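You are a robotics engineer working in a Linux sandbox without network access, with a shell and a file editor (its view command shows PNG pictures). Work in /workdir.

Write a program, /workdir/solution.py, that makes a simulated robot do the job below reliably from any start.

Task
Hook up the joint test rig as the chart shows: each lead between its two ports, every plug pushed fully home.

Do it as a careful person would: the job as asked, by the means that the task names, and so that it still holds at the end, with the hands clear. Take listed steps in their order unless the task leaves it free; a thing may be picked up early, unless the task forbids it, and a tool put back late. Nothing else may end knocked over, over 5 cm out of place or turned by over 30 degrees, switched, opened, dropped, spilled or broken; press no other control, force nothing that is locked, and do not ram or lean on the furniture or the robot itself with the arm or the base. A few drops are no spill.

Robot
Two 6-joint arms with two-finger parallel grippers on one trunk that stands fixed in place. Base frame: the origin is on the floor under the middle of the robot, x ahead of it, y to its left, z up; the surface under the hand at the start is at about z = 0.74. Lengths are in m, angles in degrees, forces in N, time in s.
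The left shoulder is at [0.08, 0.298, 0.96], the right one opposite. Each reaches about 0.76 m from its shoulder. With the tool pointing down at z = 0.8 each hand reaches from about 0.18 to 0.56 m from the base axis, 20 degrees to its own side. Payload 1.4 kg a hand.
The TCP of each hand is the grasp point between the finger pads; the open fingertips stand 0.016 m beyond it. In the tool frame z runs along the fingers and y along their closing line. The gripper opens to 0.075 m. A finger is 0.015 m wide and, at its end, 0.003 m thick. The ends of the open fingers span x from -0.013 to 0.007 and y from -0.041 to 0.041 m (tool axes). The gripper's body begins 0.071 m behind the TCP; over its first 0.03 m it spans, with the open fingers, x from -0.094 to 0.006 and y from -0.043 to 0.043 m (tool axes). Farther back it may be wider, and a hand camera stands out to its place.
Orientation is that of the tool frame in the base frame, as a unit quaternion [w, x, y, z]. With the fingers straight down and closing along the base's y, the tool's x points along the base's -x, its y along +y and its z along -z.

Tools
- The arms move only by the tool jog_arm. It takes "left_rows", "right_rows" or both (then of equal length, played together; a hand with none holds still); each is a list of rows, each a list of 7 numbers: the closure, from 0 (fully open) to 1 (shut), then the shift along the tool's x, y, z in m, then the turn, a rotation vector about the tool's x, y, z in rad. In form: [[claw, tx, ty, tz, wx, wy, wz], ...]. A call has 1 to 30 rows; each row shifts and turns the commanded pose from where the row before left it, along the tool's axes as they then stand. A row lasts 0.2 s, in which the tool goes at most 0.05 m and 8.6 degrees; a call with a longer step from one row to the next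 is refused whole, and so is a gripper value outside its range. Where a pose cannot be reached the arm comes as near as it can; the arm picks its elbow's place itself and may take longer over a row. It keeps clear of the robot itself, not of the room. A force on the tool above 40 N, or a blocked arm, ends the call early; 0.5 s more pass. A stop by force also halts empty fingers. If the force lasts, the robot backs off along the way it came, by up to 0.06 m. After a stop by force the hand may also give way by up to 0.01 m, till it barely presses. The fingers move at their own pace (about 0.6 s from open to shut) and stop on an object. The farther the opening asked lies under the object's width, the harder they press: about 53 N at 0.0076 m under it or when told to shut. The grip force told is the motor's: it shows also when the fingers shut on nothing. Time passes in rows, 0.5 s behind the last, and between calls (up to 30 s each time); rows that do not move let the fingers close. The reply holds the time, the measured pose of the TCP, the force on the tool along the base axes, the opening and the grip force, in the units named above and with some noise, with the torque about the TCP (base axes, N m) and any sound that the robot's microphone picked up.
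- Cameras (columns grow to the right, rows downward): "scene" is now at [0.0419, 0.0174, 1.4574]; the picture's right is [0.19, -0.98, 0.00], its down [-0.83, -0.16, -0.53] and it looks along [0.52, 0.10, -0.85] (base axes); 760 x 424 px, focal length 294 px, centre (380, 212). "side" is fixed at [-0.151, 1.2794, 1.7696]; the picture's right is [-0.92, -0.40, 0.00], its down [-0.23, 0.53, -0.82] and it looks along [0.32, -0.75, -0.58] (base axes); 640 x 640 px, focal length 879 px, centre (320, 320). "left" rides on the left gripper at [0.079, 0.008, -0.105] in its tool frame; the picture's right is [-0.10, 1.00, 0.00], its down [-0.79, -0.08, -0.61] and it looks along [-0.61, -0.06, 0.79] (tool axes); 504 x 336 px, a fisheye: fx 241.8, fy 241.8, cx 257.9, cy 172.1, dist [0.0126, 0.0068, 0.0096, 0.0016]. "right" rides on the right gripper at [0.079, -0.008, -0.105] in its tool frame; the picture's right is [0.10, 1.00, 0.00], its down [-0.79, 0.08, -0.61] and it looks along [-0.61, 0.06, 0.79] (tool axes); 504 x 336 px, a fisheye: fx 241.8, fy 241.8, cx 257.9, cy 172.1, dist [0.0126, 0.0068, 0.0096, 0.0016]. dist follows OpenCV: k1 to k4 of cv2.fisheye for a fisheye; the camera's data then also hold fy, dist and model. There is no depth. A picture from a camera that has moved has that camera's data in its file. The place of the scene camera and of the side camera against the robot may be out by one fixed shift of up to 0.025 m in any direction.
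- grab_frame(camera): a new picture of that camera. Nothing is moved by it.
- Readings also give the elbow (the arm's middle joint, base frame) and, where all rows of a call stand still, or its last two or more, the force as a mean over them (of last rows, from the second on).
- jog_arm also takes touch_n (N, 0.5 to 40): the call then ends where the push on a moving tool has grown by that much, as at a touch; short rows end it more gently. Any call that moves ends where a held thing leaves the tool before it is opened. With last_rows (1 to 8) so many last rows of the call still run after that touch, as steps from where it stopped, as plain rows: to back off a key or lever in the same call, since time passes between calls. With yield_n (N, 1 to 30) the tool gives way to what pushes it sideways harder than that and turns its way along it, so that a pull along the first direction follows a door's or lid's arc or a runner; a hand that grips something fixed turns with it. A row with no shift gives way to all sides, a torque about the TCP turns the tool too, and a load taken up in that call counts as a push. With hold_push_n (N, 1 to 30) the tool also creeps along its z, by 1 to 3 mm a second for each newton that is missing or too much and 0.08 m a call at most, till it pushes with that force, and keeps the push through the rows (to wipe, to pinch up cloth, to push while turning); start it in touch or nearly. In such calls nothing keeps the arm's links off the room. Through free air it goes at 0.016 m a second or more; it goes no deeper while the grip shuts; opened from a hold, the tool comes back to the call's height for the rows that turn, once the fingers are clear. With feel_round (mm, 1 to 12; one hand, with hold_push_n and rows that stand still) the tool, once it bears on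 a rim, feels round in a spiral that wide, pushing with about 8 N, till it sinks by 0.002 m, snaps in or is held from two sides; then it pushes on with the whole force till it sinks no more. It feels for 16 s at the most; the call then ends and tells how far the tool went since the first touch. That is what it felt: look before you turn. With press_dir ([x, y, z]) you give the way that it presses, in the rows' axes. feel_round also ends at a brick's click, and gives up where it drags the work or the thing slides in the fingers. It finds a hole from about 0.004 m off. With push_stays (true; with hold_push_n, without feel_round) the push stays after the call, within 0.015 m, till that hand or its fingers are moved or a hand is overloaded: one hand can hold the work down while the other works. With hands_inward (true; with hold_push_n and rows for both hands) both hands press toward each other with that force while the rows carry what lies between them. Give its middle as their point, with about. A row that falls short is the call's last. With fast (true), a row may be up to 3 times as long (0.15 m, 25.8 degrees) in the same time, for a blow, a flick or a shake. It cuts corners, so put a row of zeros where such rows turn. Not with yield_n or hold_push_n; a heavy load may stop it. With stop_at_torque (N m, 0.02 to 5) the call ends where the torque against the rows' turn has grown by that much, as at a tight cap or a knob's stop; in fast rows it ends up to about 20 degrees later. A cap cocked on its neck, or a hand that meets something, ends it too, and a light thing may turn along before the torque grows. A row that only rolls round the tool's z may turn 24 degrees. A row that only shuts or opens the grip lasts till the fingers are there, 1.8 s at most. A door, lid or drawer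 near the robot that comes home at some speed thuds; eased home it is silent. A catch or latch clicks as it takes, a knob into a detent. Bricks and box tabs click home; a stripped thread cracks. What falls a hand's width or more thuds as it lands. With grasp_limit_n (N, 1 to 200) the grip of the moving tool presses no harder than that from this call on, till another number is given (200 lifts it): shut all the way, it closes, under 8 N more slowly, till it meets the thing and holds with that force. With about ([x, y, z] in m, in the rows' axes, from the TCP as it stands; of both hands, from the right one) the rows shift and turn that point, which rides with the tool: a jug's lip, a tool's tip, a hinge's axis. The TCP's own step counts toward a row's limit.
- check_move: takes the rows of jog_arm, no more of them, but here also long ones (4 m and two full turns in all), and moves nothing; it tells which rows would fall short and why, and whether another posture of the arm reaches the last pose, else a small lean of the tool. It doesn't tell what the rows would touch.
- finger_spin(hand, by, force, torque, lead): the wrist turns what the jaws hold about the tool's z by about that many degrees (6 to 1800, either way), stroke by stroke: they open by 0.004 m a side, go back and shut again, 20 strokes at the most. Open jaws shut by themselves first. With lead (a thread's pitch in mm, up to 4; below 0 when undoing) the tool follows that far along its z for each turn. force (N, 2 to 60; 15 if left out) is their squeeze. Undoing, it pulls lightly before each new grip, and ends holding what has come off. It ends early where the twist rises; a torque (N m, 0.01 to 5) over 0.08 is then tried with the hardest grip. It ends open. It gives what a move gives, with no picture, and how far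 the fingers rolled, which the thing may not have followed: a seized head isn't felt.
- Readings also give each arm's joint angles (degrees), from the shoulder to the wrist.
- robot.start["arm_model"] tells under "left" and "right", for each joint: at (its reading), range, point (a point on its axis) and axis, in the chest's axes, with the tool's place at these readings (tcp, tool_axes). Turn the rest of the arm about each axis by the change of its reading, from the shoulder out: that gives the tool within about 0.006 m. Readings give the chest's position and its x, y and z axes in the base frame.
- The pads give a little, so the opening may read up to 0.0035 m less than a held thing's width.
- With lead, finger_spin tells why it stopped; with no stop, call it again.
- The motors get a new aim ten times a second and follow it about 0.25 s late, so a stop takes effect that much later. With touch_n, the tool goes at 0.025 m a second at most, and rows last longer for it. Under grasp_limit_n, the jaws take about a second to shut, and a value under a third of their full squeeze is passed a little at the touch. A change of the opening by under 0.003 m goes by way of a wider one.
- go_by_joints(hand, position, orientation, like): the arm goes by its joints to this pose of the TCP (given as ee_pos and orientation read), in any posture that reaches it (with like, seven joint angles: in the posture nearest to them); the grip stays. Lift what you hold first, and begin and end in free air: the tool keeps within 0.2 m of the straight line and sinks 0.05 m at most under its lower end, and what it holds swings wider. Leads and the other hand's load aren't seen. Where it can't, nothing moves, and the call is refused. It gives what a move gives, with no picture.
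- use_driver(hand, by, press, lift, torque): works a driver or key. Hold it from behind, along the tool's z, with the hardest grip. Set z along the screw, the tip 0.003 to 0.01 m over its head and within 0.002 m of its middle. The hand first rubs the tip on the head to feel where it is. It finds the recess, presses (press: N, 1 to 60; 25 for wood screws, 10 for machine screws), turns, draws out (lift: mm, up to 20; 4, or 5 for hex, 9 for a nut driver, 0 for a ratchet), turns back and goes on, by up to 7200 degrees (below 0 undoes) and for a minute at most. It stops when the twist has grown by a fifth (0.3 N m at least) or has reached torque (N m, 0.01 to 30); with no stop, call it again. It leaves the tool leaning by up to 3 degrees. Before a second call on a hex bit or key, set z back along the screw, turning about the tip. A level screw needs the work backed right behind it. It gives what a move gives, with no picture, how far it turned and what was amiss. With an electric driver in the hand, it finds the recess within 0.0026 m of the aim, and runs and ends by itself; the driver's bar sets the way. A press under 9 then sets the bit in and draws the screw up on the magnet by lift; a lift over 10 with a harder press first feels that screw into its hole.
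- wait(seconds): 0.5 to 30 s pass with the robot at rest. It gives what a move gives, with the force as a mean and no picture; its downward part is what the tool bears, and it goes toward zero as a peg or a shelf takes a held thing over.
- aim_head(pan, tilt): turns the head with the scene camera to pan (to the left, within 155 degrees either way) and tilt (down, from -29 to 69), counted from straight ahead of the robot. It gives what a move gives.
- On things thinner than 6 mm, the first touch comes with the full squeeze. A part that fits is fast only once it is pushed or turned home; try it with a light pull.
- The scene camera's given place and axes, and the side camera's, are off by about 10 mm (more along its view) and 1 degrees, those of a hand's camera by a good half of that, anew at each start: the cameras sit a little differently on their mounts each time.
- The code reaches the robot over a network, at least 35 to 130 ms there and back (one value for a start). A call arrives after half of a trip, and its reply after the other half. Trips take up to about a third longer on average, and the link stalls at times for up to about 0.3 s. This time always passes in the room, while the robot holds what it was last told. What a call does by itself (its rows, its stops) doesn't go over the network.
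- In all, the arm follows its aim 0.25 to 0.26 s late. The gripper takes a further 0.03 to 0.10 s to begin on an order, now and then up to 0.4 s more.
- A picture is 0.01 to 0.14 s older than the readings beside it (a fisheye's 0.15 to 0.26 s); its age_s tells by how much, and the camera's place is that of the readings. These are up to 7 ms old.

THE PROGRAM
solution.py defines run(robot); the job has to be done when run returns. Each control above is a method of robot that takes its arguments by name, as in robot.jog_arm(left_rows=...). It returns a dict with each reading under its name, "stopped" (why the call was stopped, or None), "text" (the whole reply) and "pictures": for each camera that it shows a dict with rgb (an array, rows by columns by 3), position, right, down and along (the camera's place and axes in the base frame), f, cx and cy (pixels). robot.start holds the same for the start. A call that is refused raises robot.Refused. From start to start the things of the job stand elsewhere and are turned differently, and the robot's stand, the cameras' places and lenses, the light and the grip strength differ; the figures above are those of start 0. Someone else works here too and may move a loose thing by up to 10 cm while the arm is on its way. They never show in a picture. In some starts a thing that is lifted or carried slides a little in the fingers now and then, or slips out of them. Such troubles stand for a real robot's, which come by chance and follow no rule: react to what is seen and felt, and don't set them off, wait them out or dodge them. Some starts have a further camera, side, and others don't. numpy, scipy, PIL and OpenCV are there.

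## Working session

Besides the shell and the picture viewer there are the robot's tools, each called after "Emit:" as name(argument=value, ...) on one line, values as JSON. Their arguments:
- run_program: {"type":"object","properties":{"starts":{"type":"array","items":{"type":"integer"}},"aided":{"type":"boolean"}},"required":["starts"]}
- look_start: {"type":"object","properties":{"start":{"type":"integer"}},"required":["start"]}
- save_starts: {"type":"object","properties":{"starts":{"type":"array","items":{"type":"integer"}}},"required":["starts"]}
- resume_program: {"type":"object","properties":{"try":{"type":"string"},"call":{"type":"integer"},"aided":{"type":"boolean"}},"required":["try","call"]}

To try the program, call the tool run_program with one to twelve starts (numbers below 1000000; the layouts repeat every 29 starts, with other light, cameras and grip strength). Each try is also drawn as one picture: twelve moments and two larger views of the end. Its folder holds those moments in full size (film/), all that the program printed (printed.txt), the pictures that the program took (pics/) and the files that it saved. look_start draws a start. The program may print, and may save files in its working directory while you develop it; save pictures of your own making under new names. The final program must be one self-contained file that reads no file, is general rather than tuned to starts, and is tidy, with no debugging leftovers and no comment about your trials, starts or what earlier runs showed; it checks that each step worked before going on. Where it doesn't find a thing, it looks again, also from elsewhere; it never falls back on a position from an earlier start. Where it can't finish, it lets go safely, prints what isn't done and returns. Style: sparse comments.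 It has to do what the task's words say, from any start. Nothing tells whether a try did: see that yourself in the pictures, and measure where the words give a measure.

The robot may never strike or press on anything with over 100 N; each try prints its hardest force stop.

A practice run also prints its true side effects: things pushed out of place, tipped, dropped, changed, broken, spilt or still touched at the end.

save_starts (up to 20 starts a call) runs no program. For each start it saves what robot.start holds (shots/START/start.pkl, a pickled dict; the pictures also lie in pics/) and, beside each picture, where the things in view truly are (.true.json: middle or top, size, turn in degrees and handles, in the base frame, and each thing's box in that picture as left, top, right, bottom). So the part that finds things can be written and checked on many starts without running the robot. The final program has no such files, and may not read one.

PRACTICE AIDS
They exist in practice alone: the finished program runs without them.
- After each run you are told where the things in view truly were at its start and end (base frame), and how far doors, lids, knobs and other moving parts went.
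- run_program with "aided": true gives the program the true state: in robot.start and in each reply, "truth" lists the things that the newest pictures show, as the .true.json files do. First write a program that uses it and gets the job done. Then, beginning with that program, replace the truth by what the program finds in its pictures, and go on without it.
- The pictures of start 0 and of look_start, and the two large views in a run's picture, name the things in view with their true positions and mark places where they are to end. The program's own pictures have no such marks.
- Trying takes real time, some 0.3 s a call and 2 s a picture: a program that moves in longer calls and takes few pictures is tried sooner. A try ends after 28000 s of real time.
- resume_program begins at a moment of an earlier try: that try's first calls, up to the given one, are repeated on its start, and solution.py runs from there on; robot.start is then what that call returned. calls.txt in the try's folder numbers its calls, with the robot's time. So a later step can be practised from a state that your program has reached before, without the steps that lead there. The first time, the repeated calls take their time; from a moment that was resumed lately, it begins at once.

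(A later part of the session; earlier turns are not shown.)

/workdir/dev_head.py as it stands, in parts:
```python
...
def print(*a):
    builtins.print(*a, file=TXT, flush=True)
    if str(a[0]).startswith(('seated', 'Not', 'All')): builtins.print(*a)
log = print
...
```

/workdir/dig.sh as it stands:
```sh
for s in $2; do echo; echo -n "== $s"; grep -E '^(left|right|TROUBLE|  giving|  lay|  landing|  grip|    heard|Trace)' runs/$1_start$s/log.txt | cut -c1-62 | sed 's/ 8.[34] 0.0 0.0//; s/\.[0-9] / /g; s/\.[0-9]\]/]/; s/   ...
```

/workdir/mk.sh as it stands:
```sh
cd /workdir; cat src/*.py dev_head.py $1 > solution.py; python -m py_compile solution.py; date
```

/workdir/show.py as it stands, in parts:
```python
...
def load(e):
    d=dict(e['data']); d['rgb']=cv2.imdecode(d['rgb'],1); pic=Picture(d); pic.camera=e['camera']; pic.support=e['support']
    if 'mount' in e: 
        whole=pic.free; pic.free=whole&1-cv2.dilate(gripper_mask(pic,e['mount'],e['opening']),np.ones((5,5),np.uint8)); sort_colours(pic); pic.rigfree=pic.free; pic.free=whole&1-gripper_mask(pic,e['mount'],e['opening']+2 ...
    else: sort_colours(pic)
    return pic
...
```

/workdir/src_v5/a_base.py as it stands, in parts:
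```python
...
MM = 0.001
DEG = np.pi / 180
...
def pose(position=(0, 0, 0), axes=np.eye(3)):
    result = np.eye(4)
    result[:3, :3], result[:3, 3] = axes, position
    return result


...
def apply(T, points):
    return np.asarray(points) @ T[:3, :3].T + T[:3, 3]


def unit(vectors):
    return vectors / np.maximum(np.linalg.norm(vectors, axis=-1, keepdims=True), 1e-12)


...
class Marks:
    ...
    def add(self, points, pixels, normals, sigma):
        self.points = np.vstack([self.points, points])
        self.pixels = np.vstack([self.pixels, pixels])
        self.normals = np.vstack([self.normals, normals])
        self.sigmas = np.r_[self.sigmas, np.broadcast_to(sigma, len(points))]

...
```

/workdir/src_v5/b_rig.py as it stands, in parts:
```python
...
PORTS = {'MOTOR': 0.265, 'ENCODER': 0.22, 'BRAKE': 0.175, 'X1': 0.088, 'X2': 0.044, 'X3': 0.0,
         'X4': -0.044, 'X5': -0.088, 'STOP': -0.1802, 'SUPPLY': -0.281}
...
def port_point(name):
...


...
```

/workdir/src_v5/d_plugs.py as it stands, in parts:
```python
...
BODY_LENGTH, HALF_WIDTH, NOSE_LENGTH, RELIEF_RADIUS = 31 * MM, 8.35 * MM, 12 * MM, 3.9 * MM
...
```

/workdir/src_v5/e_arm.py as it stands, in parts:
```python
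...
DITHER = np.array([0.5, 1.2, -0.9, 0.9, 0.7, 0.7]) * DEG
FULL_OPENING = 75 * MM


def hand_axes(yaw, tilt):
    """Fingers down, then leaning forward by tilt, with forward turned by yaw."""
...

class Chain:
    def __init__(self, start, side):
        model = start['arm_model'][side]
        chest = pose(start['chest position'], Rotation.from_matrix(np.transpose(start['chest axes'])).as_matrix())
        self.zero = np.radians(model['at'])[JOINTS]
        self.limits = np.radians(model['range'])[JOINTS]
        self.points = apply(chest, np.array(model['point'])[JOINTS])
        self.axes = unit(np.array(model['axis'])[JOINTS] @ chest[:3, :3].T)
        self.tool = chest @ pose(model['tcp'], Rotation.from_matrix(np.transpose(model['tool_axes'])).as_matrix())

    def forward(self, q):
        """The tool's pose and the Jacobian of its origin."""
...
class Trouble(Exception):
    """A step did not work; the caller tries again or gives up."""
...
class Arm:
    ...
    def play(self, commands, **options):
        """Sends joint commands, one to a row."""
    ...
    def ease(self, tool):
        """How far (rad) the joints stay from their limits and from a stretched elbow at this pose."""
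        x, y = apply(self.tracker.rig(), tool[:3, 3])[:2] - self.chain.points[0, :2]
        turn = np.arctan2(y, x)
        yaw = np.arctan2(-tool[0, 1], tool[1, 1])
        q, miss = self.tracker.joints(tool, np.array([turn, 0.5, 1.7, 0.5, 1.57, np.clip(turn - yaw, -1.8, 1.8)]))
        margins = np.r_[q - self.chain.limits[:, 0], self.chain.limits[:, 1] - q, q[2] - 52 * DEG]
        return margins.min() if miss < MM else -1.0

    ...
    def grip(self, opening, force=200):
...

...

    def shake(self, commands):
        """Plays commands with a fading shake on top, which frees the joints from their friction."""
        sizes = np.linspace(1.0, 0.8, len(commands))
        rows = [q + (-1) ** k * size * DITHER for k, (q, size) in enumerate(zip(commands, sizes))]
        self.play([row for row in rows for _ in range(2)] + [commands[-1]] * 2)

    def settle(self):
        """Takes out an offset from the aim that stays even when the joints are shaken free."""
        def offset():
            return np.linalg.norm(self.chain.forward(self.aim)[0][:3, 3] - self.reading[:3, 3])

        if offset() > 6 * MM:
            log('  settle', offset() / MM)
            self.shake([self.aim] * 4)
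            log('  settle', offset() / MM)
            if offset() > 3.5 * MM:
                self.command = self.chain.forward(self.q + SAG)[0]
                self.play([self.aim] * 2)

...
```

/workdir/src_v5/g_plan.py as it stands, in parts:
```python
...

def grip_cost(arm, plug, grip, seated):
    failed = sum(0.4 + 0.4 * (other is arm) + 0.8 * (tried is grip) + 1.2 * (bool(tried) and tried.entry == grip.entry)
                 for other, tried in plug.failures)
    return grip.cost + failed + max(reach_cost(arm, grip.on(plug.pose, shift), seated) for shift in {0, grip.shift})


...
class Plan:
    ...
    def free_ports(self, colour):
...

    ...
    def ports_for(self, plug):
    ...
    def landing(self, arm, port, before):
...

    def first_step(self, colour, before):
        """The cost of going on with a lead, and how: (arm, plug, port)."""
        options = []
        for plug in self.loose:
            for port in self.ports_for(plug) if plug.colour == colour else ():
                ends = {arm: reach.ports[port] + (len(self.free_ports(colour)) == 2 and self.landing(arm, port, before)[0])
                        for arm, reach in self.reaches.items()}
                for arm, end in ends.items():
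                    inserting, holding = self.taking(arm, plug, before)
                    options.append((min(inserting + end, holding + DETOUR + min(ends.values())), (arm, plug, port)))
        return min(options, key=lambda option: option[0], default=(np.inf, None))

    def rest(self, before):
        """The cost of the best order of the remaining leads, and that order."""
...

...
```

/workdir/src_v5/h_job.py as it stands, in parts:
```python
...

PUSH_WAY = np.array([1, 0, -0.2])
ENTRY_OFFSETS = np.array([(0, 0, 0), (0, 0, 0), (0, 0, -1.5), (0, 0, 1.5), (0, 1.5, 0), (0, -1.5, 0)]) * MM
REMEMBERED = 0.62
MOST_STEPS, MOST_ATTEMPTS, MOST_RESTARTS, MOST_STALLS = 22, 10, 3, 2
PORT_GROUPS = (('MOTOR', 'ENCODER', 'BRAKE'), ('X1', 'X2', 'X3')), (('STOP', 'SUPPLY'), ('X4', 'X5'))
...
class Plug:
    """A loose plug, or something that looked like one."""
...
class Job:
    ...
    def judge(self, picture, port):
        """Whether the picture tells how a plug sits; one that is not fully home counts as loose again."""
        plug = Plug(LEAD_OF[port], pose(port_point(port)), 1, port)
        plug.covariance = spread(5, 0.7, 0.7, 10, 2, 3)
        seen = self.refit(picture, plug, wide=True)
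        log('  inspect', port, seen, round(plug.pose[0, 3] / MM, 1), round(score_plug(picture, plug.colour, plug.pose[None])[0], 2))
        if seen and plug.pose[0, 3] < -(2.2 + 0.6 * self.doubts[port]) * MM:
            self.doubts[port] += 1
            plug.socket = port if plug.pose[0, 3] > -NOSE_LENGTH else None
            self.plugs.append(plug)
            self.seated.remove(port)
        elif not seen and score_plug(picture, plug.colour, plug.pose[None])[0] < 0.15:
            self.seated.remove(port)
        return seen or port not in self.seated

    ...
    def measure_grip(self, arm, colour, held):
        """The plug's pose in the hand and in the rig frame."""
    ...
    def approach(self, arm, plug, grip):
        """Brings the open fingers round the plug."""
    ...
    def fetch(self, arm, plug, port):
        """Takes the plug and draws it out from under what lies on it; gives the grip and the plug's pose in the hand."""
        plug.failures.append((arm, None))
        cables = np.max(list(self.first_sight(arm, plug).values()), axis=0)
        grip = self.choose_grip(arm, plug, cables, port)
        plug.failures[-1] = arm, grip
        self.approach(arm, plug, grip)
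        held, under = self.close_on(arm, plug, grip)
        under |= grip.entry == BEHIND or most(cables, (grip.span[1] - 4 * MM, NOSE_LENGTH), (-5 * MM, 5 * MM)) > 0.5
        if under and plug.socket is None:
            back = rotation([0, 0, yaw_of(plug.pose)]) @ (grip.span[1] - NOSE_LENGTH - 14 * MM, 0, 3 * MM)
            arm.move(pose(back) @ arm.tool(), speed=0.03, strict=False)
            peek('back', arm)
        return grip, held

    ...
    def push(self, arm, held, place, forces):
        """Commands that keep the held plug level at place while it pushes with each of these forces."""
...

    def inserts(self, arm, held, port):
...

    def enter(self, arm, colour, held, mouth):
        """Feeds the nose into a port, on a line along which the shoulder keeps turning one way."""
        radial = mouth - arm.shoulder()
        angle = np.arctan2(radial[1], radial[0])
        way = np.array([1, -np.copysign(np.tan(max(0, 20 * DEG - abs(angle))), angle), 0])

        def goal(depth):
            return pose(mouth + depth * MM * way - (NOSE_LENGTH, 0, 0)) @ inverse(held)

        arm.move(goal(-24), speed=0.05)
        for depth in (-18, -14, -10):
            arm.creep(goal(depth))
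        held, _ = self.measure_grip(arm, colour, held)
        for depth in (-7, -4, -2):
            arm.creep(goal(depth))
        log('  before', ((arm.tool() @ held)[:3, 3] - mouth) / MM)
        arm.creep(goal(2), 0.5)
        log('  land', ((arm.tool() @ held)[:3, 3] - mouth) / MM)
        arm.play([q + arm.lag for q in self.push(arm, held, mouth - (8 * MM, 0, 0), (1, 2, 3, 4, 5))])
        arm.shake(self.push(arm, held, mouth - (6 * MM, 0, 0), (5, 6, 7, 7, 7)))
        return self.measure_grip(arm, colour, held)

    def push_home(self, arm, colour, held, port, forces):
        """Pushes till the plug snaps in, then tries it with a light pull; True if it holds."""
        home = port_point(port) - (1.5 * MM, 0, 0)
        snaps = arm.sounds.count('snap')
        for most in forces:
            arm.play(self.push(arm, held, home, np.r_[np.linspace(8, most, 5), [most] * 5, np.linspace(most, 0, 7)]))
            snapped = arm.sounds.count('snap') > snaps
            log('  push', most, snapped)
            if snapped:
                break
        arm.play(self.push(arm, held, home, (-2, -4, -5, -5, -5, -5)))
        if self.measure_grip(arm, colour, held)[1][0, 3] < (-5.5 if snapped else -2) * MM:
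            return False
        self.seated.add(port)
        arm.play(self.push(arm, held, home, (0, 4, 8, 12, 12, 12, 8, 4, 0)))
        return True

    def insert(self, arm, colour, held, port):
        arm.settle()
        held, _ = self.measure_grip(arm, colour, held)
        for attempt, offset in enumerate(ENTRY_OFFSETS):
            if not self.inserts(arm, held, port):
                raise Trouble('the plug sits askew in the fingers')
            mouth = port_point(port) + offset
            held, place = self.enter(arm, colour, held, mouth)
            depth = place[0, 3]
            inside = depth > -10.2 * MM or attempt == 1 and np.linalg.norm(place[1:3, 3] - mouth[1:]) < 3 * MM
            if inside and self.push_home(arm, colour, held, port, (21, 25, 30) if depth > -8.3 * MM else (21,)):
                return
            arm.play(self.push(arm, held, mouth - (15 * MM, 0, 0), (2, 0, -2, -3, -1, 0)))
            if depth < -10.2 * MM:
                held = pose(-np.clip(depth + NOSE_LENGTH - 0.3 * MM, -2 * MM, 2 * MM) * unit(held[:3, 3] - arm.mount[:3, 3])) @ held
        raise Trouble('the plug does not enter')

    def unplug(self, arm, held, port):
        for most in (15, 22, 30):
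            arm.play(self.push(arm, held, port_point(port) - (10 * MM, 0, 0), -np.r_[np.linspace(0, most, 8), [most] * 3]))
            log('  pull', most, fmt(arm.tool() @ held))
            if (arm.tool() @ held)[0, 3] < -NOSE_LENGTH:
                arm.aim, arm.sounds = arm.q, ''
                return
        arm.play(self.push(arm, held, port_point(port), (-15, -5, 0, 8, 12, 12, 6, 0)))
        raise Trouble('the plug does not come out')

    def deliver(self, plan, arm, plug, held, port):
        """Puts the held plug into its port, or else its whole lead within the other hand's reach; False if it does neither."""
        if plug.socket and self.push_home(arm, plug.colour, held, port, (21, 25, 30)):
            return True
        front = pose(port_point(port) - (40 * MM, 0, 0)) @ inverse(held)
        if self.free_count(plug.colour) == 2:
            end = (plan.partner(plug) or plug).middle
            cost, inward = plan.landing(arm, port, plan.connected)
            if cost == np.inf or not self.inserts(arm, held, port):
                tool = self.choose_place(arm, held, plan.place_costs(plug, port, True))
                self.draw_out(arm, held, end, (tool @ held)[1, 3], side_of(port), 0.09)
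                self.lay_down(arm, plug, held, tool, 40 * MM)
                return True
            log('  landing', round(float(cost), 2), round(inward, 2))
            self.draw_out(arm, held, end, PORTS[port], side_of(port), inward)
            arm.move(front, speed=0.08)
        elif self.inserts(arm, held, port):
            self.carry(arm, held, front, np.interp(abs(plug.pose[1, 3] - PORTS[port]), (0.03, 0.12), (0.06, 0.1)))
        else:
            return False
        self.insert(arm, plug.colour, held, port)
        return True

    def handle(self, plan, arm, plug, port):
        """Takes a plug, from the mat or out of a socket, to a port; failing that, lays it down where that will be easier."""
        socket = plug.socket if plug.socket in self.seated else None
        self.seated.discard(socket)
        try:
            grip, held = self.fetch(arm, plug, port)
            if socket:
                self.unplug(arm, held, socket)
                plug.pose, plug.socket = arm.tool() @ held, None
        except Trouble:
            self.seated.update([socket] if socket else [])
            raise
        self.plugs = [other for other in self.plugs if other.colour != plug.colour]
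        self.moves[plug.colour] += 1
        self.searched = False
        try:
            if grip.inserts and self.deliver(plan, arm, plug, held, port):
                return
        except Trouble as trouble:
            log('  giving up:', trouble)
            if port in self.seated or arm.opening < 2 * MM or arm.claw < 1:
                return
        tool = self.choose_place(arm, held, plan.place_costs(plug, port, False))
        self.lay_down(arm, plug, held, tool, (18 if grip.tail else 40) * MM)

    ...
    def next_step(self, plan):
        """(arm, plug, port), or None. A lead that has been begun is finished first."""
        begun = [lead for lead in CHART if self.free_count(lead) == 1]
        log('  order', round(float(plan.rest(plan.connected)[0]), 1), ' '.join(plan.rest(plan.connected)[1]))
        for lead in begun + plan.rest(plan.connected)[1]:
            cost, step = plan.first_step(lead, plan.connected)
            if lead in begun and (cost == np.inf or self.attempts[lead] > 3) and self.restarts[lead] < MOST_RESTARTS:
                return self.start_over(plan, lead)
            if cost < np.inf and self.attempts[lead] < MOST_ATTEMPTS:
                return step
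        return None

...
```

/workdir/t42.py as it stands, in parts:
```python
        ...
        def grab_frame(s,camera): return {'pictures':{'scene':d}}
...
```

```bash
cd /workdir && cat > t64.py <<'E'
import glob,collections,numpy as np
V=collections.defaultdict(list)
for f in sorted(glob.glob('runs/02[23]_start*/log.txt')):
    d={}
    for l in open(f):
        w=l.split()
        if w and w[0]=='inspect': d[w[1]]=float(w[3]) if w[2]=='True' else np.nan
    for k,v in d.items(): V[k].append(v)
for k,v in V.items(): print(k,np.round(np.nanmean(v),2),np.round(np.nanstd(v),2),np.sort(v)[:4],np.isnan(v).sum())
E
python t64.py; grep -h -E "^(TROUBLE|  giving)" runs/02[23]_start*/log.txt | cut -c1-70 | sed 's/[0-9.]\+/#/g' | sort | uniq -c; sh dig.sh 023 "44 46 55 60 59" | grep -E "==|TROUBLE|giving|lay" | cut -c1-190
```

```text
BRAKE 0.29 0.34 [-0.3 -0.2 -0.2 -0.1] 0
ENCODER -0.06 0.31 [-0.7 -0.7 -0.4 -0.3] 0
MOTOR -0.22 0.31 [-0.9 -0.7 -0.7 -0.4] 0
X1 -0.04 0.26 [-0.5 -0.5 -0.4 -0.4] 0
X2 -0.14 0.36 [-0.9 -0.8 -0.5 -0.5] 0
X3 -0.1 0.45 [-1.1 -0.9 -0.8 -0.6] 0
STOP -0.5 0.34 [-1.1 -1.  -1.  -0.8] 0
SUPPLY 0.03 0.67 [-1.1 -1.1 -0.8 -0.7] 0
X4 0.04 0.34 [-0.5 -0.4 -0.3 -0.3] 0
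X5 0.05 0.59 [-1.8 -0.7 -0.5 -0.4] 0
      2   giving up: stopped in row # (left hand): the arm was blocked; the co
      1   giving up: stopped in row # (left hand): the held thing left the to
      1   giving up: stopped in row # (left hand): the held thing left the too
      1   giving up: stopped in row # (right hand): the force on the tool pas
      2   giving up: the plug does not enter
      1   giving up: the plug has slipped
      5   giving up: the plug sits askew in the fingers
      1 TROUBLE a cable is caught between the fingers
      1 TROUBLE out of reach
      3 TROUBLE the arm fell short
      1 TROUBLE the fingers rest on something
      3 TROUBLE the fingers shut to # mm
      4 TROUBLE the plug is not where it was
      3 TROUBLE the plug was lost from sight
== 44
right blue SUPPLY [-144 -160 -11] | grip 7 1.75 [0. 0. 1. 0.] |TROUBLE the fingers shut to 0 mm |
left orange X1 [-50 83 11] | grip 0 0.82 [0. 0.01 0. 0.01] | landing 0.24 0.15 | giving up: stopped in row 9 (left hand): the held thing left |
== 46
== 55
== 60
== 59
```

```bash
cd /workdir && python - <<'E'
import re
def sub(f,a,b):
    s=open(f).read(); assert s.count(a)==1,(f,a,s.count(a)); open(f,'w').write(s.replace(a,b))
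sub('src/e_arm.py',"FULL_OPENING = 75 * MM\n","FULL_OPENING = 75 * MM\n# The back of the hand camera has to stay ahead of the robot's stand or above it.\nCAMERA_BACK, STAND_X, STAND_Z = (0.079, 0, -0.125), 0.18, 0.88\n")
sub('src/e_arm.py','''"""How far (rad) the joints stay from their limits and from a stretched elbow at this pose."""''','''"""How far (rad) the joints stay from their limits, from a stretched elbow and from the stand at this pose."""''')
sub('src/e_arm.py','''        margins = np.r_[q - self.chain.limits[:, 0], self.chain.limits[:, 1] - q, q[2] - 52 * DEG]
''','''        x, _, z = apply(self.chain.forward(q)[0], CAMERA_BACK)
        margins = np.r_[q - self.chain.limits[:, 0], self.chain.limits[:, 1] - q, q[2] - 52 * DEG, 15 * max(x - STAND_X, z - STAND_Z)]
''')
sub('src/h_job.py',"MOST_STALLS = 22,","MOST_STALLS = 60,")
sub('src/h_job.py',"-(2.2 + 0.6 * self.doubts[port])","-(1.3 + 0.7 * self.doubts[port])")
sub('src/h_job.py','''    def push_home(self, arm, colour, held, port, forces):
        """Pushes till the plug snaps in, then tries it with a light pull; True if it holds."""
        home = port_point(port) - (1.5 * MM, 0, 0)
        snaps = arm.sounds.count('snap')
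        for most in forces:
            arm.play(self.push(arm, held, home, np.r_[np.linspace(8, most, 5), [most] * 5, np.linspace(most, 0, 7)]))
            snapped = arm.sounds.count('snap') > snaps
            log('  push', most, snapped)
''','''    def push_home(self, arm, colour, held, port, pushes):
        """Pushes till the plug snaps in, then tries it with a light pull; True if it holds."""
        home = port_point(port) - (1.5 * MM, 0, 0)
        snaps = arm.sounds.count('snap')
        for force, shaken in pushes:
            rise, stay, fall = (self.push(arm, held, home, forces)
                                for forces in (np.linspace(8, force, 5), [force] * 5, np.linspace(force, 0, 7)))
            # A push that is stopped has only failed; the pull below tells how the plug sits.
            with contextlib.suppress(Trouble):
                arm.play(rise + (dithered(stay) if shaken else stay) + fall)
            snapped = arm.sounds.count('snap') > snaps
            log('  push', force, snapped)
''')
sub('src/h_job.py',"(21, 25, 30) if depth > -8.3 * MM else (21,)","PUSHES if depth > -8.3 * MM else PUSHES[:1]")
sub('src/h_job.py',"port, (21, 25, 30)):","port, PUSHES[:3]):")
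sub('src/h_job.py',"PUSH_WAY = np.array([1, 0, -0.2])\n","PUSH_WAY = np.array([1, 0, -0.2])\nPUSHES = (21, False), (25, False), (24, True), (30, False)\n")
sub('src/e_arm.py','''        sizes = np.linspace(1.0, 0.8, len(commands))
        rows = [q + (-1) ** k * size * DITHER for k, (q, size) in enumerate(zip(commands, sizes))]
        self.play([row for row in rows for _ in range(2)] + [commands[-1]] * 2)
''','''        self.play(dithered(commands))
''')
sub('src/e_arm.py','''    def shake(self, commands):
        """Plays commands with a fading shake on top, which frees the joints from their friction."""
        self.play(dithered(commands))

''','')
sub('src/e_arm.py',"self.shake([self.aim] * 4)","self.play(shaken([self.aim] * 4))")
sub('src/e_arm.py','''class Chain:
''','''def shaken(commands):
    """Joint commands with a fading shake on top, which frees the joints from their friction."""
    sizes = np.linspace(1.0, 0.8, len(commands))
    rows = [q + (-1) ** k * size * DITHER for k, (q, size) in enumerate(zip(commands, sizes))]
    return [row for row in rows for _ in range(2)] + [commands[-1]] * 2


class Chain:
''')
sub('src/h_job.py',"for force, shaken in pushes","for force, shake in pushes")
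sub('src/h_job.py',"(dithered(stay) if shaken else stay)","(shaken(stay) if shake else stay)")
sub('src/h_job.py',"arm.shake(self.push(arm, held, mouth - (6 * MM, 0, 0), (5, 6, 7, 7, 7)))","arm.play(shaken(self.push(arm, held, mouth - (6 * MM, 0, 0), (5, 6, 7, 7, 7))))")
E
cat > dev_repush.py <<'E'

_locate = Job.locate_rig
def locate(self):
    _locate(self); self.seated = set(PORTS)
    for p in ('MOTOR', 'ENCODER', 'X3', 'X4', 'STOP'): self.doubts[p] = -5
Job.locate_rig = locate
_judge = Job.judge
def judge(self, picture, port):
    r = _judge(self, picture, port)
    if self.doubts[port] < 0 and port not in self.seated: self.doubts[port] = 1
    return r
Job.judge = judge
E
sh mk.sh dev_repush.py; tail -2 runs/023_start33/calls.txt
```

```text
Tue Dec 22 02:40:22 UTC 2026
668 1240.3 s go_by_joints
669 1240.3 s grab_frame
```

```bash
cd /workdir && python - <<'E'
import pickle,numpy as np
st=pickle.load(open('runs/024_start0/probe.pkl','rb'))[1]
am={s:{k:np.array(v).tolist() for k,v in st['arm_model'][s].items()} for s in ('left','right')}
open('dev_repush.py','a').write(f'''
_run2 = run
def run(robot):
    st = dict(robot.wait(seconds=1)); st['arm_model'] = robot.start.get('arm_model', {am!r})
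    st['pictures'] = {{s: robot.grab_frame(camera=s)['pictures'][s] for s in ('left', 'right')}}
    class R:
        start = st; Refused = robot.Refused
        def __getattr__(s, k): return getattr(robot, k)
    _run2(R())
''')
E
sh mk.sh dev_repush.py
```

```text
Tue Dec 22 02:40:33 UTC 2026
```

Emit:
resume_program(try="023_start33", call=669)

```text
start 33: the program ran to its end; ended at 2173 s after 497 calls; force stops 0; side effects: none; picture: runs/025_start33/film.png
truly, at the start (base frame, m): orange lead middle [0.355, 0.091, 0.744]; orange plug middle [0.483, 0.118, 0.748], turned -98.0 degrees; orange plug middle [0.48, 0.038, 0.748], turned -98.0 degrees; green lead middle [0.29, -0.117, 0.744]; green plug middle [0.407, -0.052, 0.748], turned -78.0 degrees; green plug middle [0.42, -0.131, 0.748], turned -80.0 degrees; grey lead middle [0.329, 0.252, 0.746]; grey plug middle [0.44, 0.296, 0.75], turned 121.0 degrees; grey plug middle [0.437, 0.194, 0.749], turned 55.0 degrees; yellow lead middle [0.277, -0.215, 0.745]; yellow plug middle [0.409, -0.191, 0.749], turned -96.0 degrees; yellow plug middle [0.396, -0.268, 0.748], turned -97.0 degrees; blue lead middle [0.379, -0.168, 0.745]; blue plug middle [0.467, -0.064, 0.748], turned -68.0 degrees; blue plug middle [0.497, -0.138, 0.748], turned -68.0 degrees; manifold middle [0.308, -0.498, 0.746], turned -80.0 degrees
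truly, at the end (base frame, m): orange lead middle [0.414, 0.129, 0.758]; orange plug middle [0.534, 0.224, 0.774], turned -90.0 degrees; orange plug middle [0.534, 0.047, 0.775], turned -90.0 degrees; green lead middle [0.412, 0.096, 0.76]; green plug middle [0.533, 0.179, 0.775], turned -90.0 degrees; green plug middle [0.531, 0.003, 0.775], turned -91.0 degrees; grey lead middle [0.42, 0.063, 0.764]; grey plug middle [0.533, -0.041, 0.775], turned 88.0 degrees; grey plug middle [0.533, 0.134, 0.775], turned 90.0 degrees; yellow lead middle [0.41, -0.154, 0.757]; yellow plug middle [0.533, -0.085, 0.775], turned -90.0 degrees; yellow plug middle [0.533, -0.221, 0.775], turned -90.0 degrees; blue lead middle [0.418, -0.238, 0.756]; blue plug middle [0.533, -0.129, 0.775], turned -90.0 degrees; blue plug middle [0.533, -0.321, 0.775], turned -90.0 degrees; teal t-shirt middle [0.244, 0.553, 0.773]
All ten plugs are home.
```

```bash
cd /workdir && grep -v -E "sight|refit|creep|width|order|survey|before|land " runs/025_start33/log.txt | cut -c1-150 | grep -v -E "inspect .* True -?0\.[0-9]" | head -120
```

```text
head support 0.7379584062650902
    left joints allow a turn about the tool's z of: [160.0, -80.0]
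    right joints allow a turn about the tool's z of: [90.0, -150.0]
  inspect BRAKE False 0.0 -0.0
  inspect MOTOR False 0.0 0.11
  inspect X2 False 0.0 0.0
  inspect STOP False 0.0 0.03
  inspect SUPPLY False 0.0 0.0
  inspect X4 False 0.0 0.0
  inspect X5 False 0.0 0.04
left orange X1 [0.0 88.0 35.0 0.0 0.0 0.0]
  grip 0 0.8 [0. 0. 0. 0.]
  16 c46 t1336 grasp s0.85 hidden [False False False] held [-0.1 0.1 1.1 -0.1 0.0 0.3]
    heard: pop
  pull 15 [-78.0 90.3 8.5 3.7 12.7 -3.9]
  landing 0.07 0.12
  17 c54 t1368 held s0.82 held [-0.1 0.1 1.1 -0.1 0.0 0.3] plug [-40.6 86.3 34.0 -0.2 0.3 -0.1]
  18 c59 t1373 held s0.83 held [-0.1 0.1 1.1 -0.1 0.0 0.3] plug [-21.1 85.4 36.8 -0.0 -0.1 -0.1]
  19 c66 t1383 held s0.84 held [-0.1 0.1 1.1 -0.1 0.0 0.3] plug [-7.5 88.4 35.3 0.5 0.1 0.0]
  push 21 True
  20 c69 t1389 held s0.87 held [-0.1 0.1 1.1 -0.1 0.0 0.3] plug [-2.4 88.3 35.5 -0.0 -0.1 0.3]
left orange MOTOR [-137.8 235.7 8.3 0.0 0.0 49.0]
  grip 0 0.81 [0.   0.01 0.   0.01]
  27 c89 t1433 grasp s0.65 hidden [False False False] held [0.1 -0.1 0.8 0.3 0.2 0.1]
  28 c91 t1438 held s0.92 held [0.1 -0.1 0.8 0.3 0.2 0.1] plug [-41.9 262.8 32.5 -0.2 0.3 -0.0]
  29 c96 t1443 held s0.94 held [0.1 -0.1 0.8 0.3 0.2 0.1] plug [-22.3 261.8 35.8 -0.3 0.1 0.0]
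  30 c103 t1452 held s0.95 held [0.1 -0.1 0.8 0.3 0.2 0.1] plug [-7.0 264.5 34.3 -0.2 -0.0 -0.0]
  push 21 True
  31 c106 t1459 held s0.95 held [0.1 -0.1 0.8 0.3 0.2 0.1] plug [0.6 264.7 34.3 -0.5 -1.0 0.2]
right blue X5 [-85.4 34.2 8.3 0.0 0.0 49.0]
  grip 1 1.02 [0.   0.   0.01 0.01]
  39 c126 t1500 grasp s0.89 hidden [False False False] held [-6.0 -0.0 -1.2 0.0 0.6 0.0]
  landing 0.03 0.11
  41 c133 t1530 held s0.73 held [-6.4 0.1 -2.4 -0.4 1.0 -0.1] plug [-43.2 -83.9 33.0 -0.7 0.4 0.3]
  42 c138 t1535 held s0.75 held [-6.4 0.1 -2.4 -0.4 1.0 -0.1] plug [-22.0 -87.1 35.8 0.1 -0.1 -0.3]
  43 c145 t1544 held s0.74 held [-6.4 0.1 -2.4 -0.4 1.0 -0.1] plug [-5.7 -88.2 34.3 0.4 0.0 -0.0]
  push 21 True
  44 c148 t1551 held s0.74 held [-6.4 0.1 -2.4 -0.4 1.0 -0.1] plug [0.8 -88.0 34.4 0.6 -0.8 -0.3]
right blue SUPPLY [-106.6 -234.3 8.3 0.0 0.0 -37.0]
  grip 0 0.81 [0.   0.01 0.   0.01]
  51 c170 t1592 grasp s0.87 hidden [False False False] held [-0.3 0.3 0.6 -0.3 0.8 0.2]
  52 c172 t1597 held s0.81 held [-0.3 0.3 0.6 -0.3 0.8 0.2] plug [-42.0 -277.8 33.8 0.4 0.3 0.2]
  53 c177 t1602 held s0.78 held [-0.3 0.3 0.6 -0.3 0.8 0.2] plug [-22.3 -286.1 35.9 0.2 -0.2 -0.2]
  54 c184 t1612 held s0.74 held [-0.3 0.3 0.6 -0.3 0.8 0.2] plug [-4.4 -279.2 33.8 0.1 -0.3 0.2]
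  push 21 False
  push 25 True
  55 c188 t1622 held s0.76 held [-0.3 0.3 0.6 -0.3 0.8 0.2] plug [2.1 -280.3 34.1 0.2 -1.2 0.0]
right grey X3 [0.1 -0.5 34.8 1.4 1.0 -0.7]
  grip 0 0.8 [0. 0. 0. 0.]
  62 c209 t1661 grasp s0.85 hidden [False False False] held [-0.3 0.5 -0.9 -0.2 0.3 0.9]
  push 21 False
  push 25 False
  push 24 False
  63 c214 t1677 held s0.84 held [-0.3 0.5 -0.9 -0.2 0.3 0.9] plug [-1.1 0.5 35.3 -0.5 0.0 0.2]
right grey BRAKE [-166.9 168.4 8.3 0.0 0.0 97.0]
  grip 1 1.96 [0. 0. 0. 0.]
  71 c235 t1715 grasp s0.55 hidden [False False False] held [-3.8 -0.0 1.0 -0.0 -0.3 -0.0]
  lay down at [-109.5 150.0 8.4 0.0 0.0 0.0]
left grey BRAKE [-103.1 174.7 8.3 0.0 0.0 34.0]
  grip 0 0.8 [0. 0. 0. 0.]
  78 c257 t1770 grasp s0.94 hidden [False False False] held [-0.9 -0.0 -0.2 0.3 -1.0 -0.0]
  79 c259 t1774 held s0.81 held [-0.9 -0.0 -0.2 0.3 -1.0 -0.0] plug [-42.5 173.8 34.6 -0.3 0.3 -0.3]
  80 c264 t1779 held s0.80 held [-0.9 -0.0 -0.2 0.3 -1.0 -0.0] plug [-22.6 172.6 36.6 -0.2 -0.0 -0.1]
  81 c271 t1788 held s0.86 held [-0.9 -0.0 -0.2 0.3 -1.0 -0.0] plug [-5.2 174.5 35.4 0.0 -0.2 0.1]
  push 21 True
  82 c274 t1794 held s0.84 held [-0.9 -0.0 -0.2 0.3 -1.0 -0.0] plug [-0.2 174.5 35.5 -0.3 -0.5 0.4]
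left green ENCODER [0.4 219.8 35.0 -1.8 0.1 2.0]
  grip 2 3.95 [0. 1. 1. 1.]
  89 c294 t1829 grasp s0.82 hidden [False False False] held [3.2 -0.1 0.9 0.1 -0.1 0.2]
  push 21 False
    stops so far: 1
    stopped in row 12 (left hand): the arm was blocked; the commanded pose is now the measured one
  push 25 False
  push 24 False
  90 c299 t1843 held s0.87 held [3.2 -0.1 0.9 0.1 -0.1 0.2] plug [-0.4 220.1 35.0 0.4 0.1 0.1]
right green X2 [-191.8 -62.9 8.3 0.0 0.0 -116.0]
  grip 14 4.73 [0.02 0.21 0.   0.23]
  96 c322 t1879 grasp s0.68 hidden [False False False] held [-38.7 0.0 -7.6 0.0 25.9 180.0]
  lay down at [-111.6 42.3 8.4 0.0 0.0 -30.0]
left green X2 [-123.2 6.6 8.3 0.0 0.0 -60.0]
  grip 7 1.94 [0.16 1.   0.   0.  ]
  101 c342 t1916 entry s0.85 
  105 c357 t1934 grasp s0.89 hidden [ True False False] held [-3.6 0.0 -2.6 -0.0 0.6 0.0]
  106 c359 t1937 back s0.90 
  108 c361 t1942 held s0.76 held [-4.7 -0.1 -4.4 0.1 -1.5 -0.3] plug [-47.0 36.0 31.5 -0.0 -1.3 -1.7]
  109 c366 t1947 held s0.77 held [-4.7 -0.1 -4.4 0.1 -1.5 -0.3] plug [-23.7 44.6 35.2 0.3 0.3 0.2]
  110 c373 t1957 held s0.86 held [-4.7 -0.1 -4.4 0.1 -1.5 -0.3] plug [-4.4 44.5 34.2 -0.2 -0.2 0.2]
  push 21 False
  push 25 False
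  push 24 False
  push 30 False
  111 c379 t1977 held s0.85 held [-4.7 -0.1 -4.4 0.1 -1.5 -0.3] plug [1.5 44.6 34.3 -0.2 -0.5 0.2]
right yellow STOP [-136.9 -52.7 8.3 0.0 0.0 67.0]
  grip 7 2.23 [0.05 1.   0.14 0.  ]
  116 c397 t2007 entry s0.88 
  119 c410 t2022 grasp s0.88 hidden [False False False] held [-3.1 0.5 -3.1 -0.4 0.3 0.4]
  landing 0.0 0.11
  settle 6.695447714605542
  settle 6.557014808933776
  120 c419 t2053 held s0.73 held [-3.1 0.5 -3.1 -0.4 0.3 0.4] plug [-44.0 -179.1 30.5 -0.3 0.5 -0.2]
  121 c424 t2058 held s0.77 held [-3.1 0.5 -3.1 -0.4 0.3 0.4] plug [-23.2 -176.8 35.8 0.2 -0.1 -0.3]
  122 c431 t2068 held s0.75 held [-3.1 0.5 -3.1 -0.4 0.3 0.4] plug [-7.5 -178.8 35.9 0.2 0.2 0.0]
  push 21 False
    stops so far: 2
    stopped in row 9 (right hand): the arm was blocked; the commanded pose is now the measured one
  push 25 False
    stops so far: 3
    stopped in row 10 (right hand): the arm was blocked; the commanded pose is now the measured one
  push 24 False
    stops so far: 4
  push 30 True
  123 c437 t2081 held s0.76 held [-3.1 0.5 -3.1 -0.4 0.3 0.4] plug [3.4 -179.8 33.6 0.4 -1.5 -0.5]
right yellow X4 [-145.3 -34.2 8.3 0.0 0.0 53.0]
  grip 1 1.62 [0.05 0.15 0.1  0.15]
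  130 c460 t2114 grasp s0.90 hidden [False False False] held [-1.4 0.1 1.8 -0.3 -0.2 0.1]
  131 c462 t2119 held s0.63 held [-1.4 0.1 1.8 -0.3 -0.2 0.1] plug [-44.1 -38.0 32.7 -0.2 0.5 1.3]
  132 c467 t2124 held s0.70 held [-1.4 0.1 1.8 -0.3 -0.2 0.1] plug [-21.1 -44.0 36.1 -0.2 0.0 -0.1]
  133 c474 t2134 held s0.72 held [-1.4 0.1 1.8 -0.3 -0.2 0.1] plug [-7.5 -44.1 34.5 0.0 0.1 -0.1]
  push 21 True
  134 c477 t2140 held s0.74 held [-1.4 0.1 1.8 -0.3 -0.2 0.1] plug [-0.5 -44.1 34.8 0.4 -0.4 -0.4]
```

```bash
cd /workdir && tail -24 runs/025_start33/log.txt | cut -c1-150; python show.py 025_33 "[105,108,109,110,111]+list(range(len(L)-12,len(L)-1))" 3.2
```

```text
  push 21 True
  134 c477 t2140 held s0.74 held [-1.4 0.1 1.8 -0.3 -0.2 0.1] plug [-0.5 -44.1 34.8 0.4 -0.4 -0.4]
  135 c483 t2151 sight s0.68 body 0.60 relief 1.00 plug [0.4 175.4 35.3 -1.6 -0.6 1.2]
  inspect BRAKE True 0.4 0.61
  136 c483 t2151 sight s0.68 body 0.89 relief 1.00 plug [0.6 219.7 34.7 -2.3 0.9 -0.9]
  inspect ENCODER True 0.6 0.91
  137 c483 t2151 sight s0.68 body 0.92 relief 1.00 plug [-0.3 264.6 35.0 1.8 -0.1 0.4]
  inspect MOTOR True -0.3 0.92
  138 c485 t2156 sight s0.67 body 0.93 relief 1.00 plug [-0.3 88.5 35.2 5.2 -0.5 0.5]
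  inspect X1 True -0.3 0.8
  139 c485 t2156 sight s0.67 body 0.90 relief 1.00 plug [-1.1 44.0 34.3 -2.9 1.8 -0.8]
  inspect X2 True -1.1 0.89
  140 c485 t2156 sight s0.67 body 0.87 relief 1.00 plug [0.3 -0.4 34.5 -0.6 0.8 -2.7]
  inspect X3 True 0.3 0.91
  141 c489 t2163 sight s0.57 body 0.78 relief 1.00 plug [-0.6 -180.8 34.8 1.0 -0.3 -0.3]
  inspect STOP True -0.6 0.8
  142 c489 t2163 sight s0.57 body 0.92 relief 1.00 plug [-0.7 -281.4 35.2 -4.1 -0.4 -0.9]
  inspect SUPPLY True -0.7 0.9
  143 c491 t2168 sight s0.60 body 0.92 relief 1.00 plug [-0.2 -44.5 35.6 0.3 -1.9 -1.3]
  inspect X4 True -0.2 0.71
  144 c491 t2168 sight s0.60 body 0.90 relief 1.00 plug [-0.5 -88.0 35.5 5.1 -1.2 0.8]
  inspect X5 True -0.5 0.82
All ten plugs are home.
  145 c494 t2173 survey s0.00 loose  scores 
```

View /workdir/v/a.png

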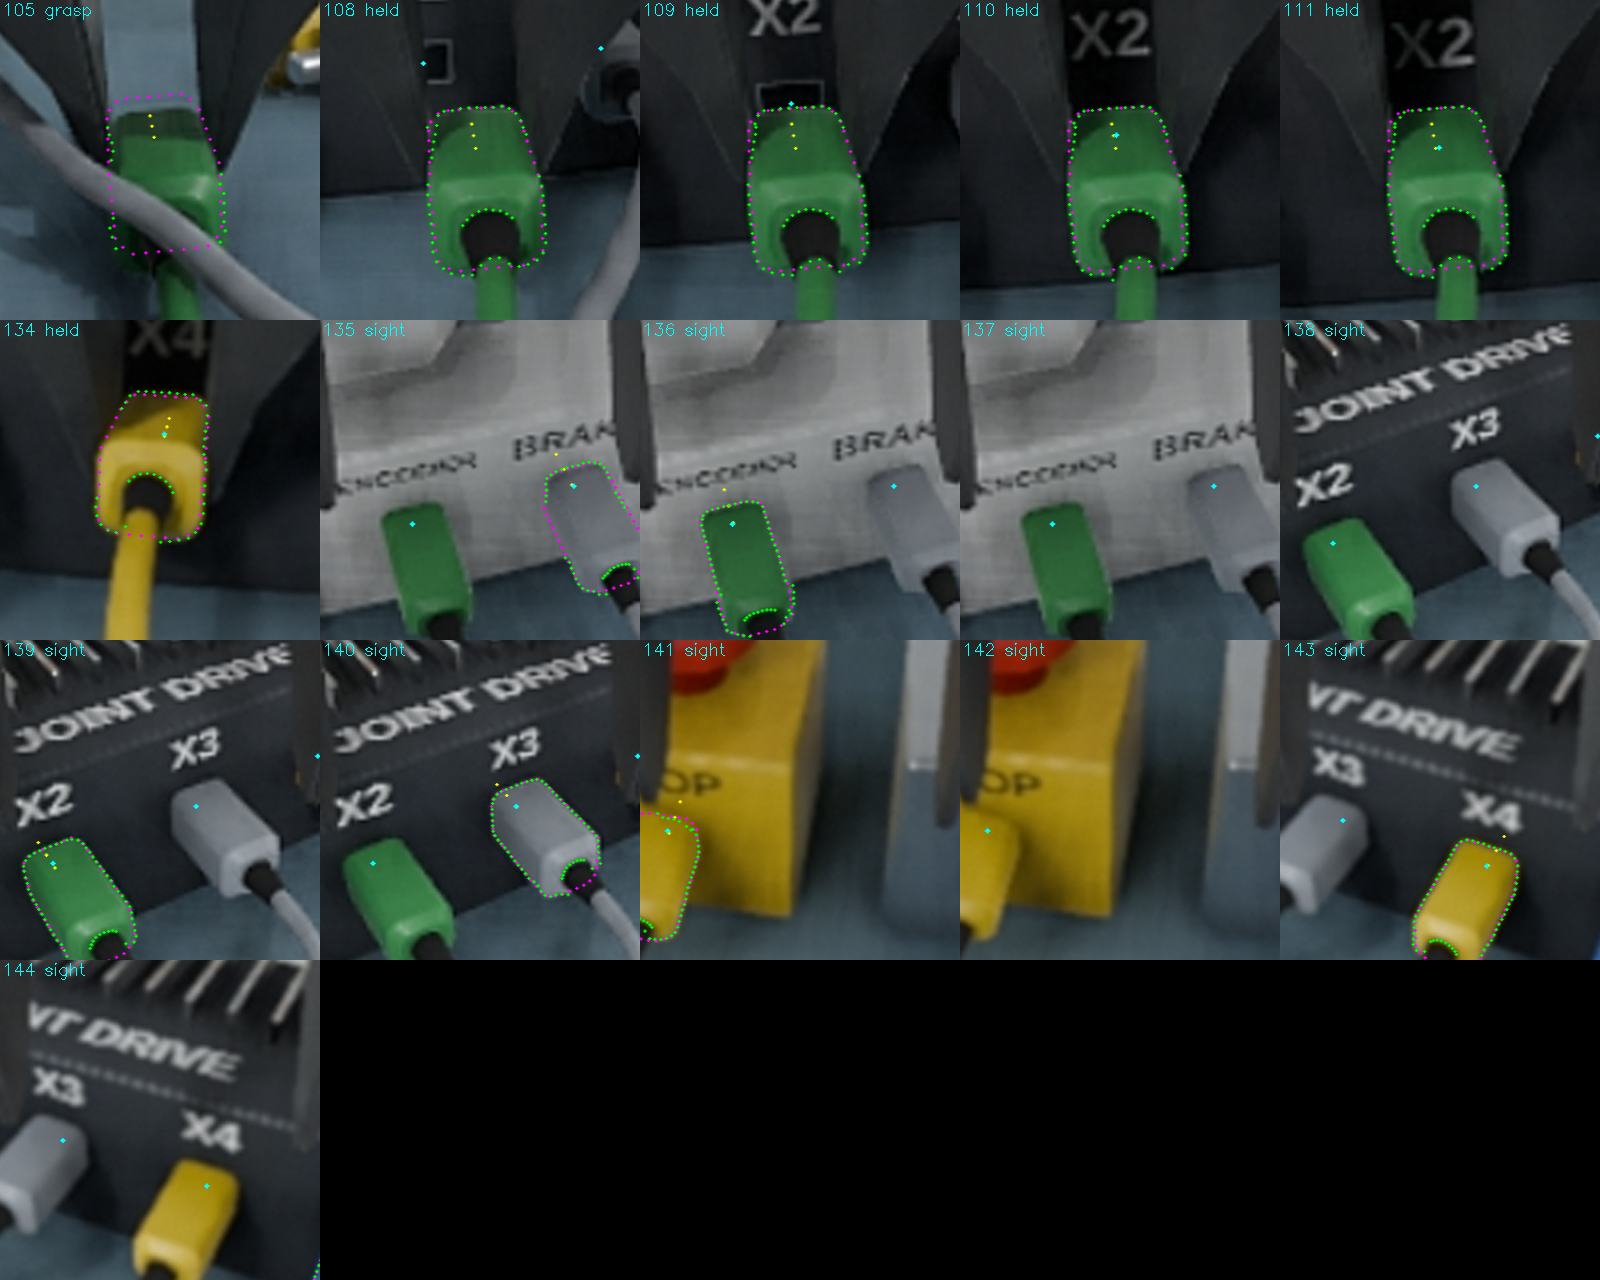

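```bash
cd /workdir && python - <<'E'
def sub(f,a,b):
    s=open(f).read(); assert s.count(a)==1,(f,a,s.count(a)); open(f,'w').write(s.replace(a,b))
s=open('src/h_job.py').read()
a=s.index('    def push_home('); b=s.index('    def unplug(')
s=s[:a]+'''    def push_home(self, arm, colour, held, port, pushes, again=False):
        """Pushes till the plug snaps in, then tries it with a light pull; True if it stays in the port.

        One that stays without a snap is not taken as seated till it has been pushed again with a fresh grip."""
        home = port_point(port) - (1.5 * MM, 0, 0)
        snaps = arm.sounds.count('snap')
        for force, shake in pushes:
            rise, stay, fall = (self.push(arm, held, home, forces)
                                for forces in (np.linspace(8, force, 5), [force] * 5, np.linspace(force, 0, 7)))
            with contextlib.suppress(Trouble):
                arm.play(rise + (shaken(stay) if shake else stay) + fall)
            snapped = arm.sounds.count('snap') > snaps
            log('  push', force, snapped)
            if snapped:
                break
        arm.play(self.push(arm, held, home, (-2, -4, -5, -5, -5, -5)))
        if self.measure_grip(arm, colour, held)[1][0, 3] < (-5.5 if snapped else -2.5 if again else -4) * MM:
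            return False
        if snapped or again:
            self.seated.add(port)
        else:
            self.plugs.append(Plug(colour, pose(port_point(port)), 1, port))
        with contextlib.suppress(Trouble):
            arm.play(self.push(arm, held, home, (0, 4, 8, 12, 12, 12, 8, 4, 0)))
        return True

    def insert(self, arm, colour, held, port):
        arm.settle()
        held, _ = self.measure_grip(arm, colour, held)
        for attempt, offset in enumerate(ENTRY_OFFSETS):
            if not self.inserts(arm, held, port):
                raise Trouble('the plug sits askew in the fingers')
            mouth = port_point(port) + offset
            held, place = self.enter(arm, colour, held, mouth)
            depth = place[0, 3]
            inside = depth > -10.2 * MM or attempt == 1 and np.linalg.norm(place[1:3, 3] - mouth[1:]) < 3 * MM
            if inside and self.push_home(arm, colour, held, port, PUSHES if depth > -8.3 * MM else PUSHES[:1]):
                return
            arm.play(self.push(arm, held, mouth - (15 * MM, 0, 0), (2, 0, -2, -3, -1, 0)))
            if depth < -10.2 * MM:
                held = pose(-np.clip(depth + NOSE_LENGTH - 0.3 * MM, -2 * MM, 2 * MM) * unit(held[:3, 3] - arm.mount[:3, 3])) @ held
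        raise Trouble('the plug does not enter')

'''+s[b:]
open('src/h_job.py','w').write(s)
sub('src/h_job.py',"port, PUSHES[:3]):","port, PUSHES[:3], again=True):")
sub('src/h_job.py',"-(1.3 + 0.7 * self.doubts[port])","-(1 + 0.7 * self.doubts[port])")
sub('src/h_job.py',"if port in self.seated or arm.opening < 2 * MM or arm.claw < 1:","if arm.opening < 2 * MM or arm.claw < 1:")
sub('src/h_job.py',"for lead in begun + plan.rest(plan.connected)[1]:","for lead in [plug.colour for plug in plan.loose if plug.socket] + begun + plan.rest(plan.connected)[1]:")
sub('src/g_plan.py','''        options = []
        for plug in self.loose:
            for port in self.ports_for(plug) if plug.colour == colour else ():
                ends = {arm: reach.ports[port] + (len(self.free_ports(colour)) == 2 and self.landing(arm, port, before)[0])
                        for arm, reach in self.reaches.items()}
''','''        options = []
        plugs = [plug for plug in self.loose if plug.colour == colour]
        for plug in [plug for plug in plugs if plug.socket] or plugs:
            lands = len(self.free_ports(colour)) == 2 and not plug.socket
            for port in self.ports_for(plug):
                ends = {arm: reach.ports[port] + (lands and self.landing(arm, port, before)[0]) for arm, reach in self.reaches.items()}
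''')
E
grep -n "socket" src/*.py
```

```text
src/g_plan.py:102:        if plug.socket:
src/g_plan.py:103:            return [plug.socket]
src/g_plan.py:162:        for plug in [plug for plug in plugs if plug.socket] or plugs:
src/g_plan.py:163:            lands = len(self.free_ports(colour)) == 2 and not plug.socket
src/h_job.py:31:    def __init__(self, colour, place, belief=0, socket=None):
src/h_job.py:32:        self.colour, self.pose, self.belief, self.socket = colour, place, belief, socket
src/h_job.py:169:            plug.socket = port if plug.pose[0, 3] > -NOSE_LENGTH else None
src/h_job.py:314:        if under and plug.socket is None:
src/h_job.py:497:        if plug.socket and self.push_home(arm, plug.colour, held, port, PUSHES[:3], again=True):
src/h_job.py:519:        """Takes a plug, from the mat or out of a socket, to a port; failing that, lays it down where that will be easier."""
src/h_job.py:520:        socket = plug.socket if plug.socket in self.seated else None
src/h_job.py:521:        self.seated.discard(socket)
src/h_job.py:524:            if socket:
src/h_job.py:525:                self.unplug(arm, held, socket)
src/h_job.py:526:                plug.pose, plug.socket = arm.tool() @ held, None
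src/h_job.py:528:            self.seated.update([socket] if socket else [])
src/h_job.py:545:        socket = next(port for port in CHART[lead] if port in self.seated)
src/h_job.py:548:        port = socket if self.restarts[lead] % 2 else plan.free_ports(lead)[0]
src/h_job.py:549:        arm = min(self.arms, key=lambda arm: self.reaches[arm].ports[socket] + min(plan.landing(arm, port, plan.connected)[0], 5))
src/h_job.py:550:        return arm, Plug(lead, pose(port_point(socket)), socket=socket), port
src/h_job.py:556:        for lead in [plug.colour for plug in plan.loose if plug.socket] + begun + plan.rest(plan.connected)[1]:
src/h_job.py:598:                    self.plugs = [plug for plug in self.plugs if plug.socket]
```

```bash
cd /workdir && python - <<'E'
def sub(f,a,b):
    s=open(f).read(); assert s.count(a)==1,(f,a,s.count(a)); open(f,'w').write(s.replace(a,b))
sub('src/g_plan.py',"def grip_cost(arm, plug, grip, seated):\n","def grip_cost(arm, plug, grip, seated):\n    if plug.socket and not grip.inserts:\n        return np.inf\n")
sub('src/h_job.py','''        self.approach(arm, plug, grip)
        held, under''','''        self.approach(arm, plug, grip)
        if plug.socket and np.linalg.norm(plug.pose[:3, 3] - port_point(plug.socket)) > NOSE_LENGTH:
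            plug.socket = None
        held, under''')
E
cat > dev_repush2.py <<'E'

_inspect = Job.inspect
def inspect(self):
    if len(self.seated) == 10 and not CUR.get('done'):
        CUR['done'] = True; print('seated all ten; forced re-push follows')
        for p in np.random.default_rng(CUR['rec'].calls).choice(list(PORTS), 3, replace=False): self.doubts[p] = -5
    _inspect(self)
    for p in PORTS: self.doubts[p] = max(self.doubts[p], 0)
Job.inspect = inspect
E
sh mk.sh dev_repush2.py
```

```text
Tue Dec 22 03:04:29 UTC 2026
```

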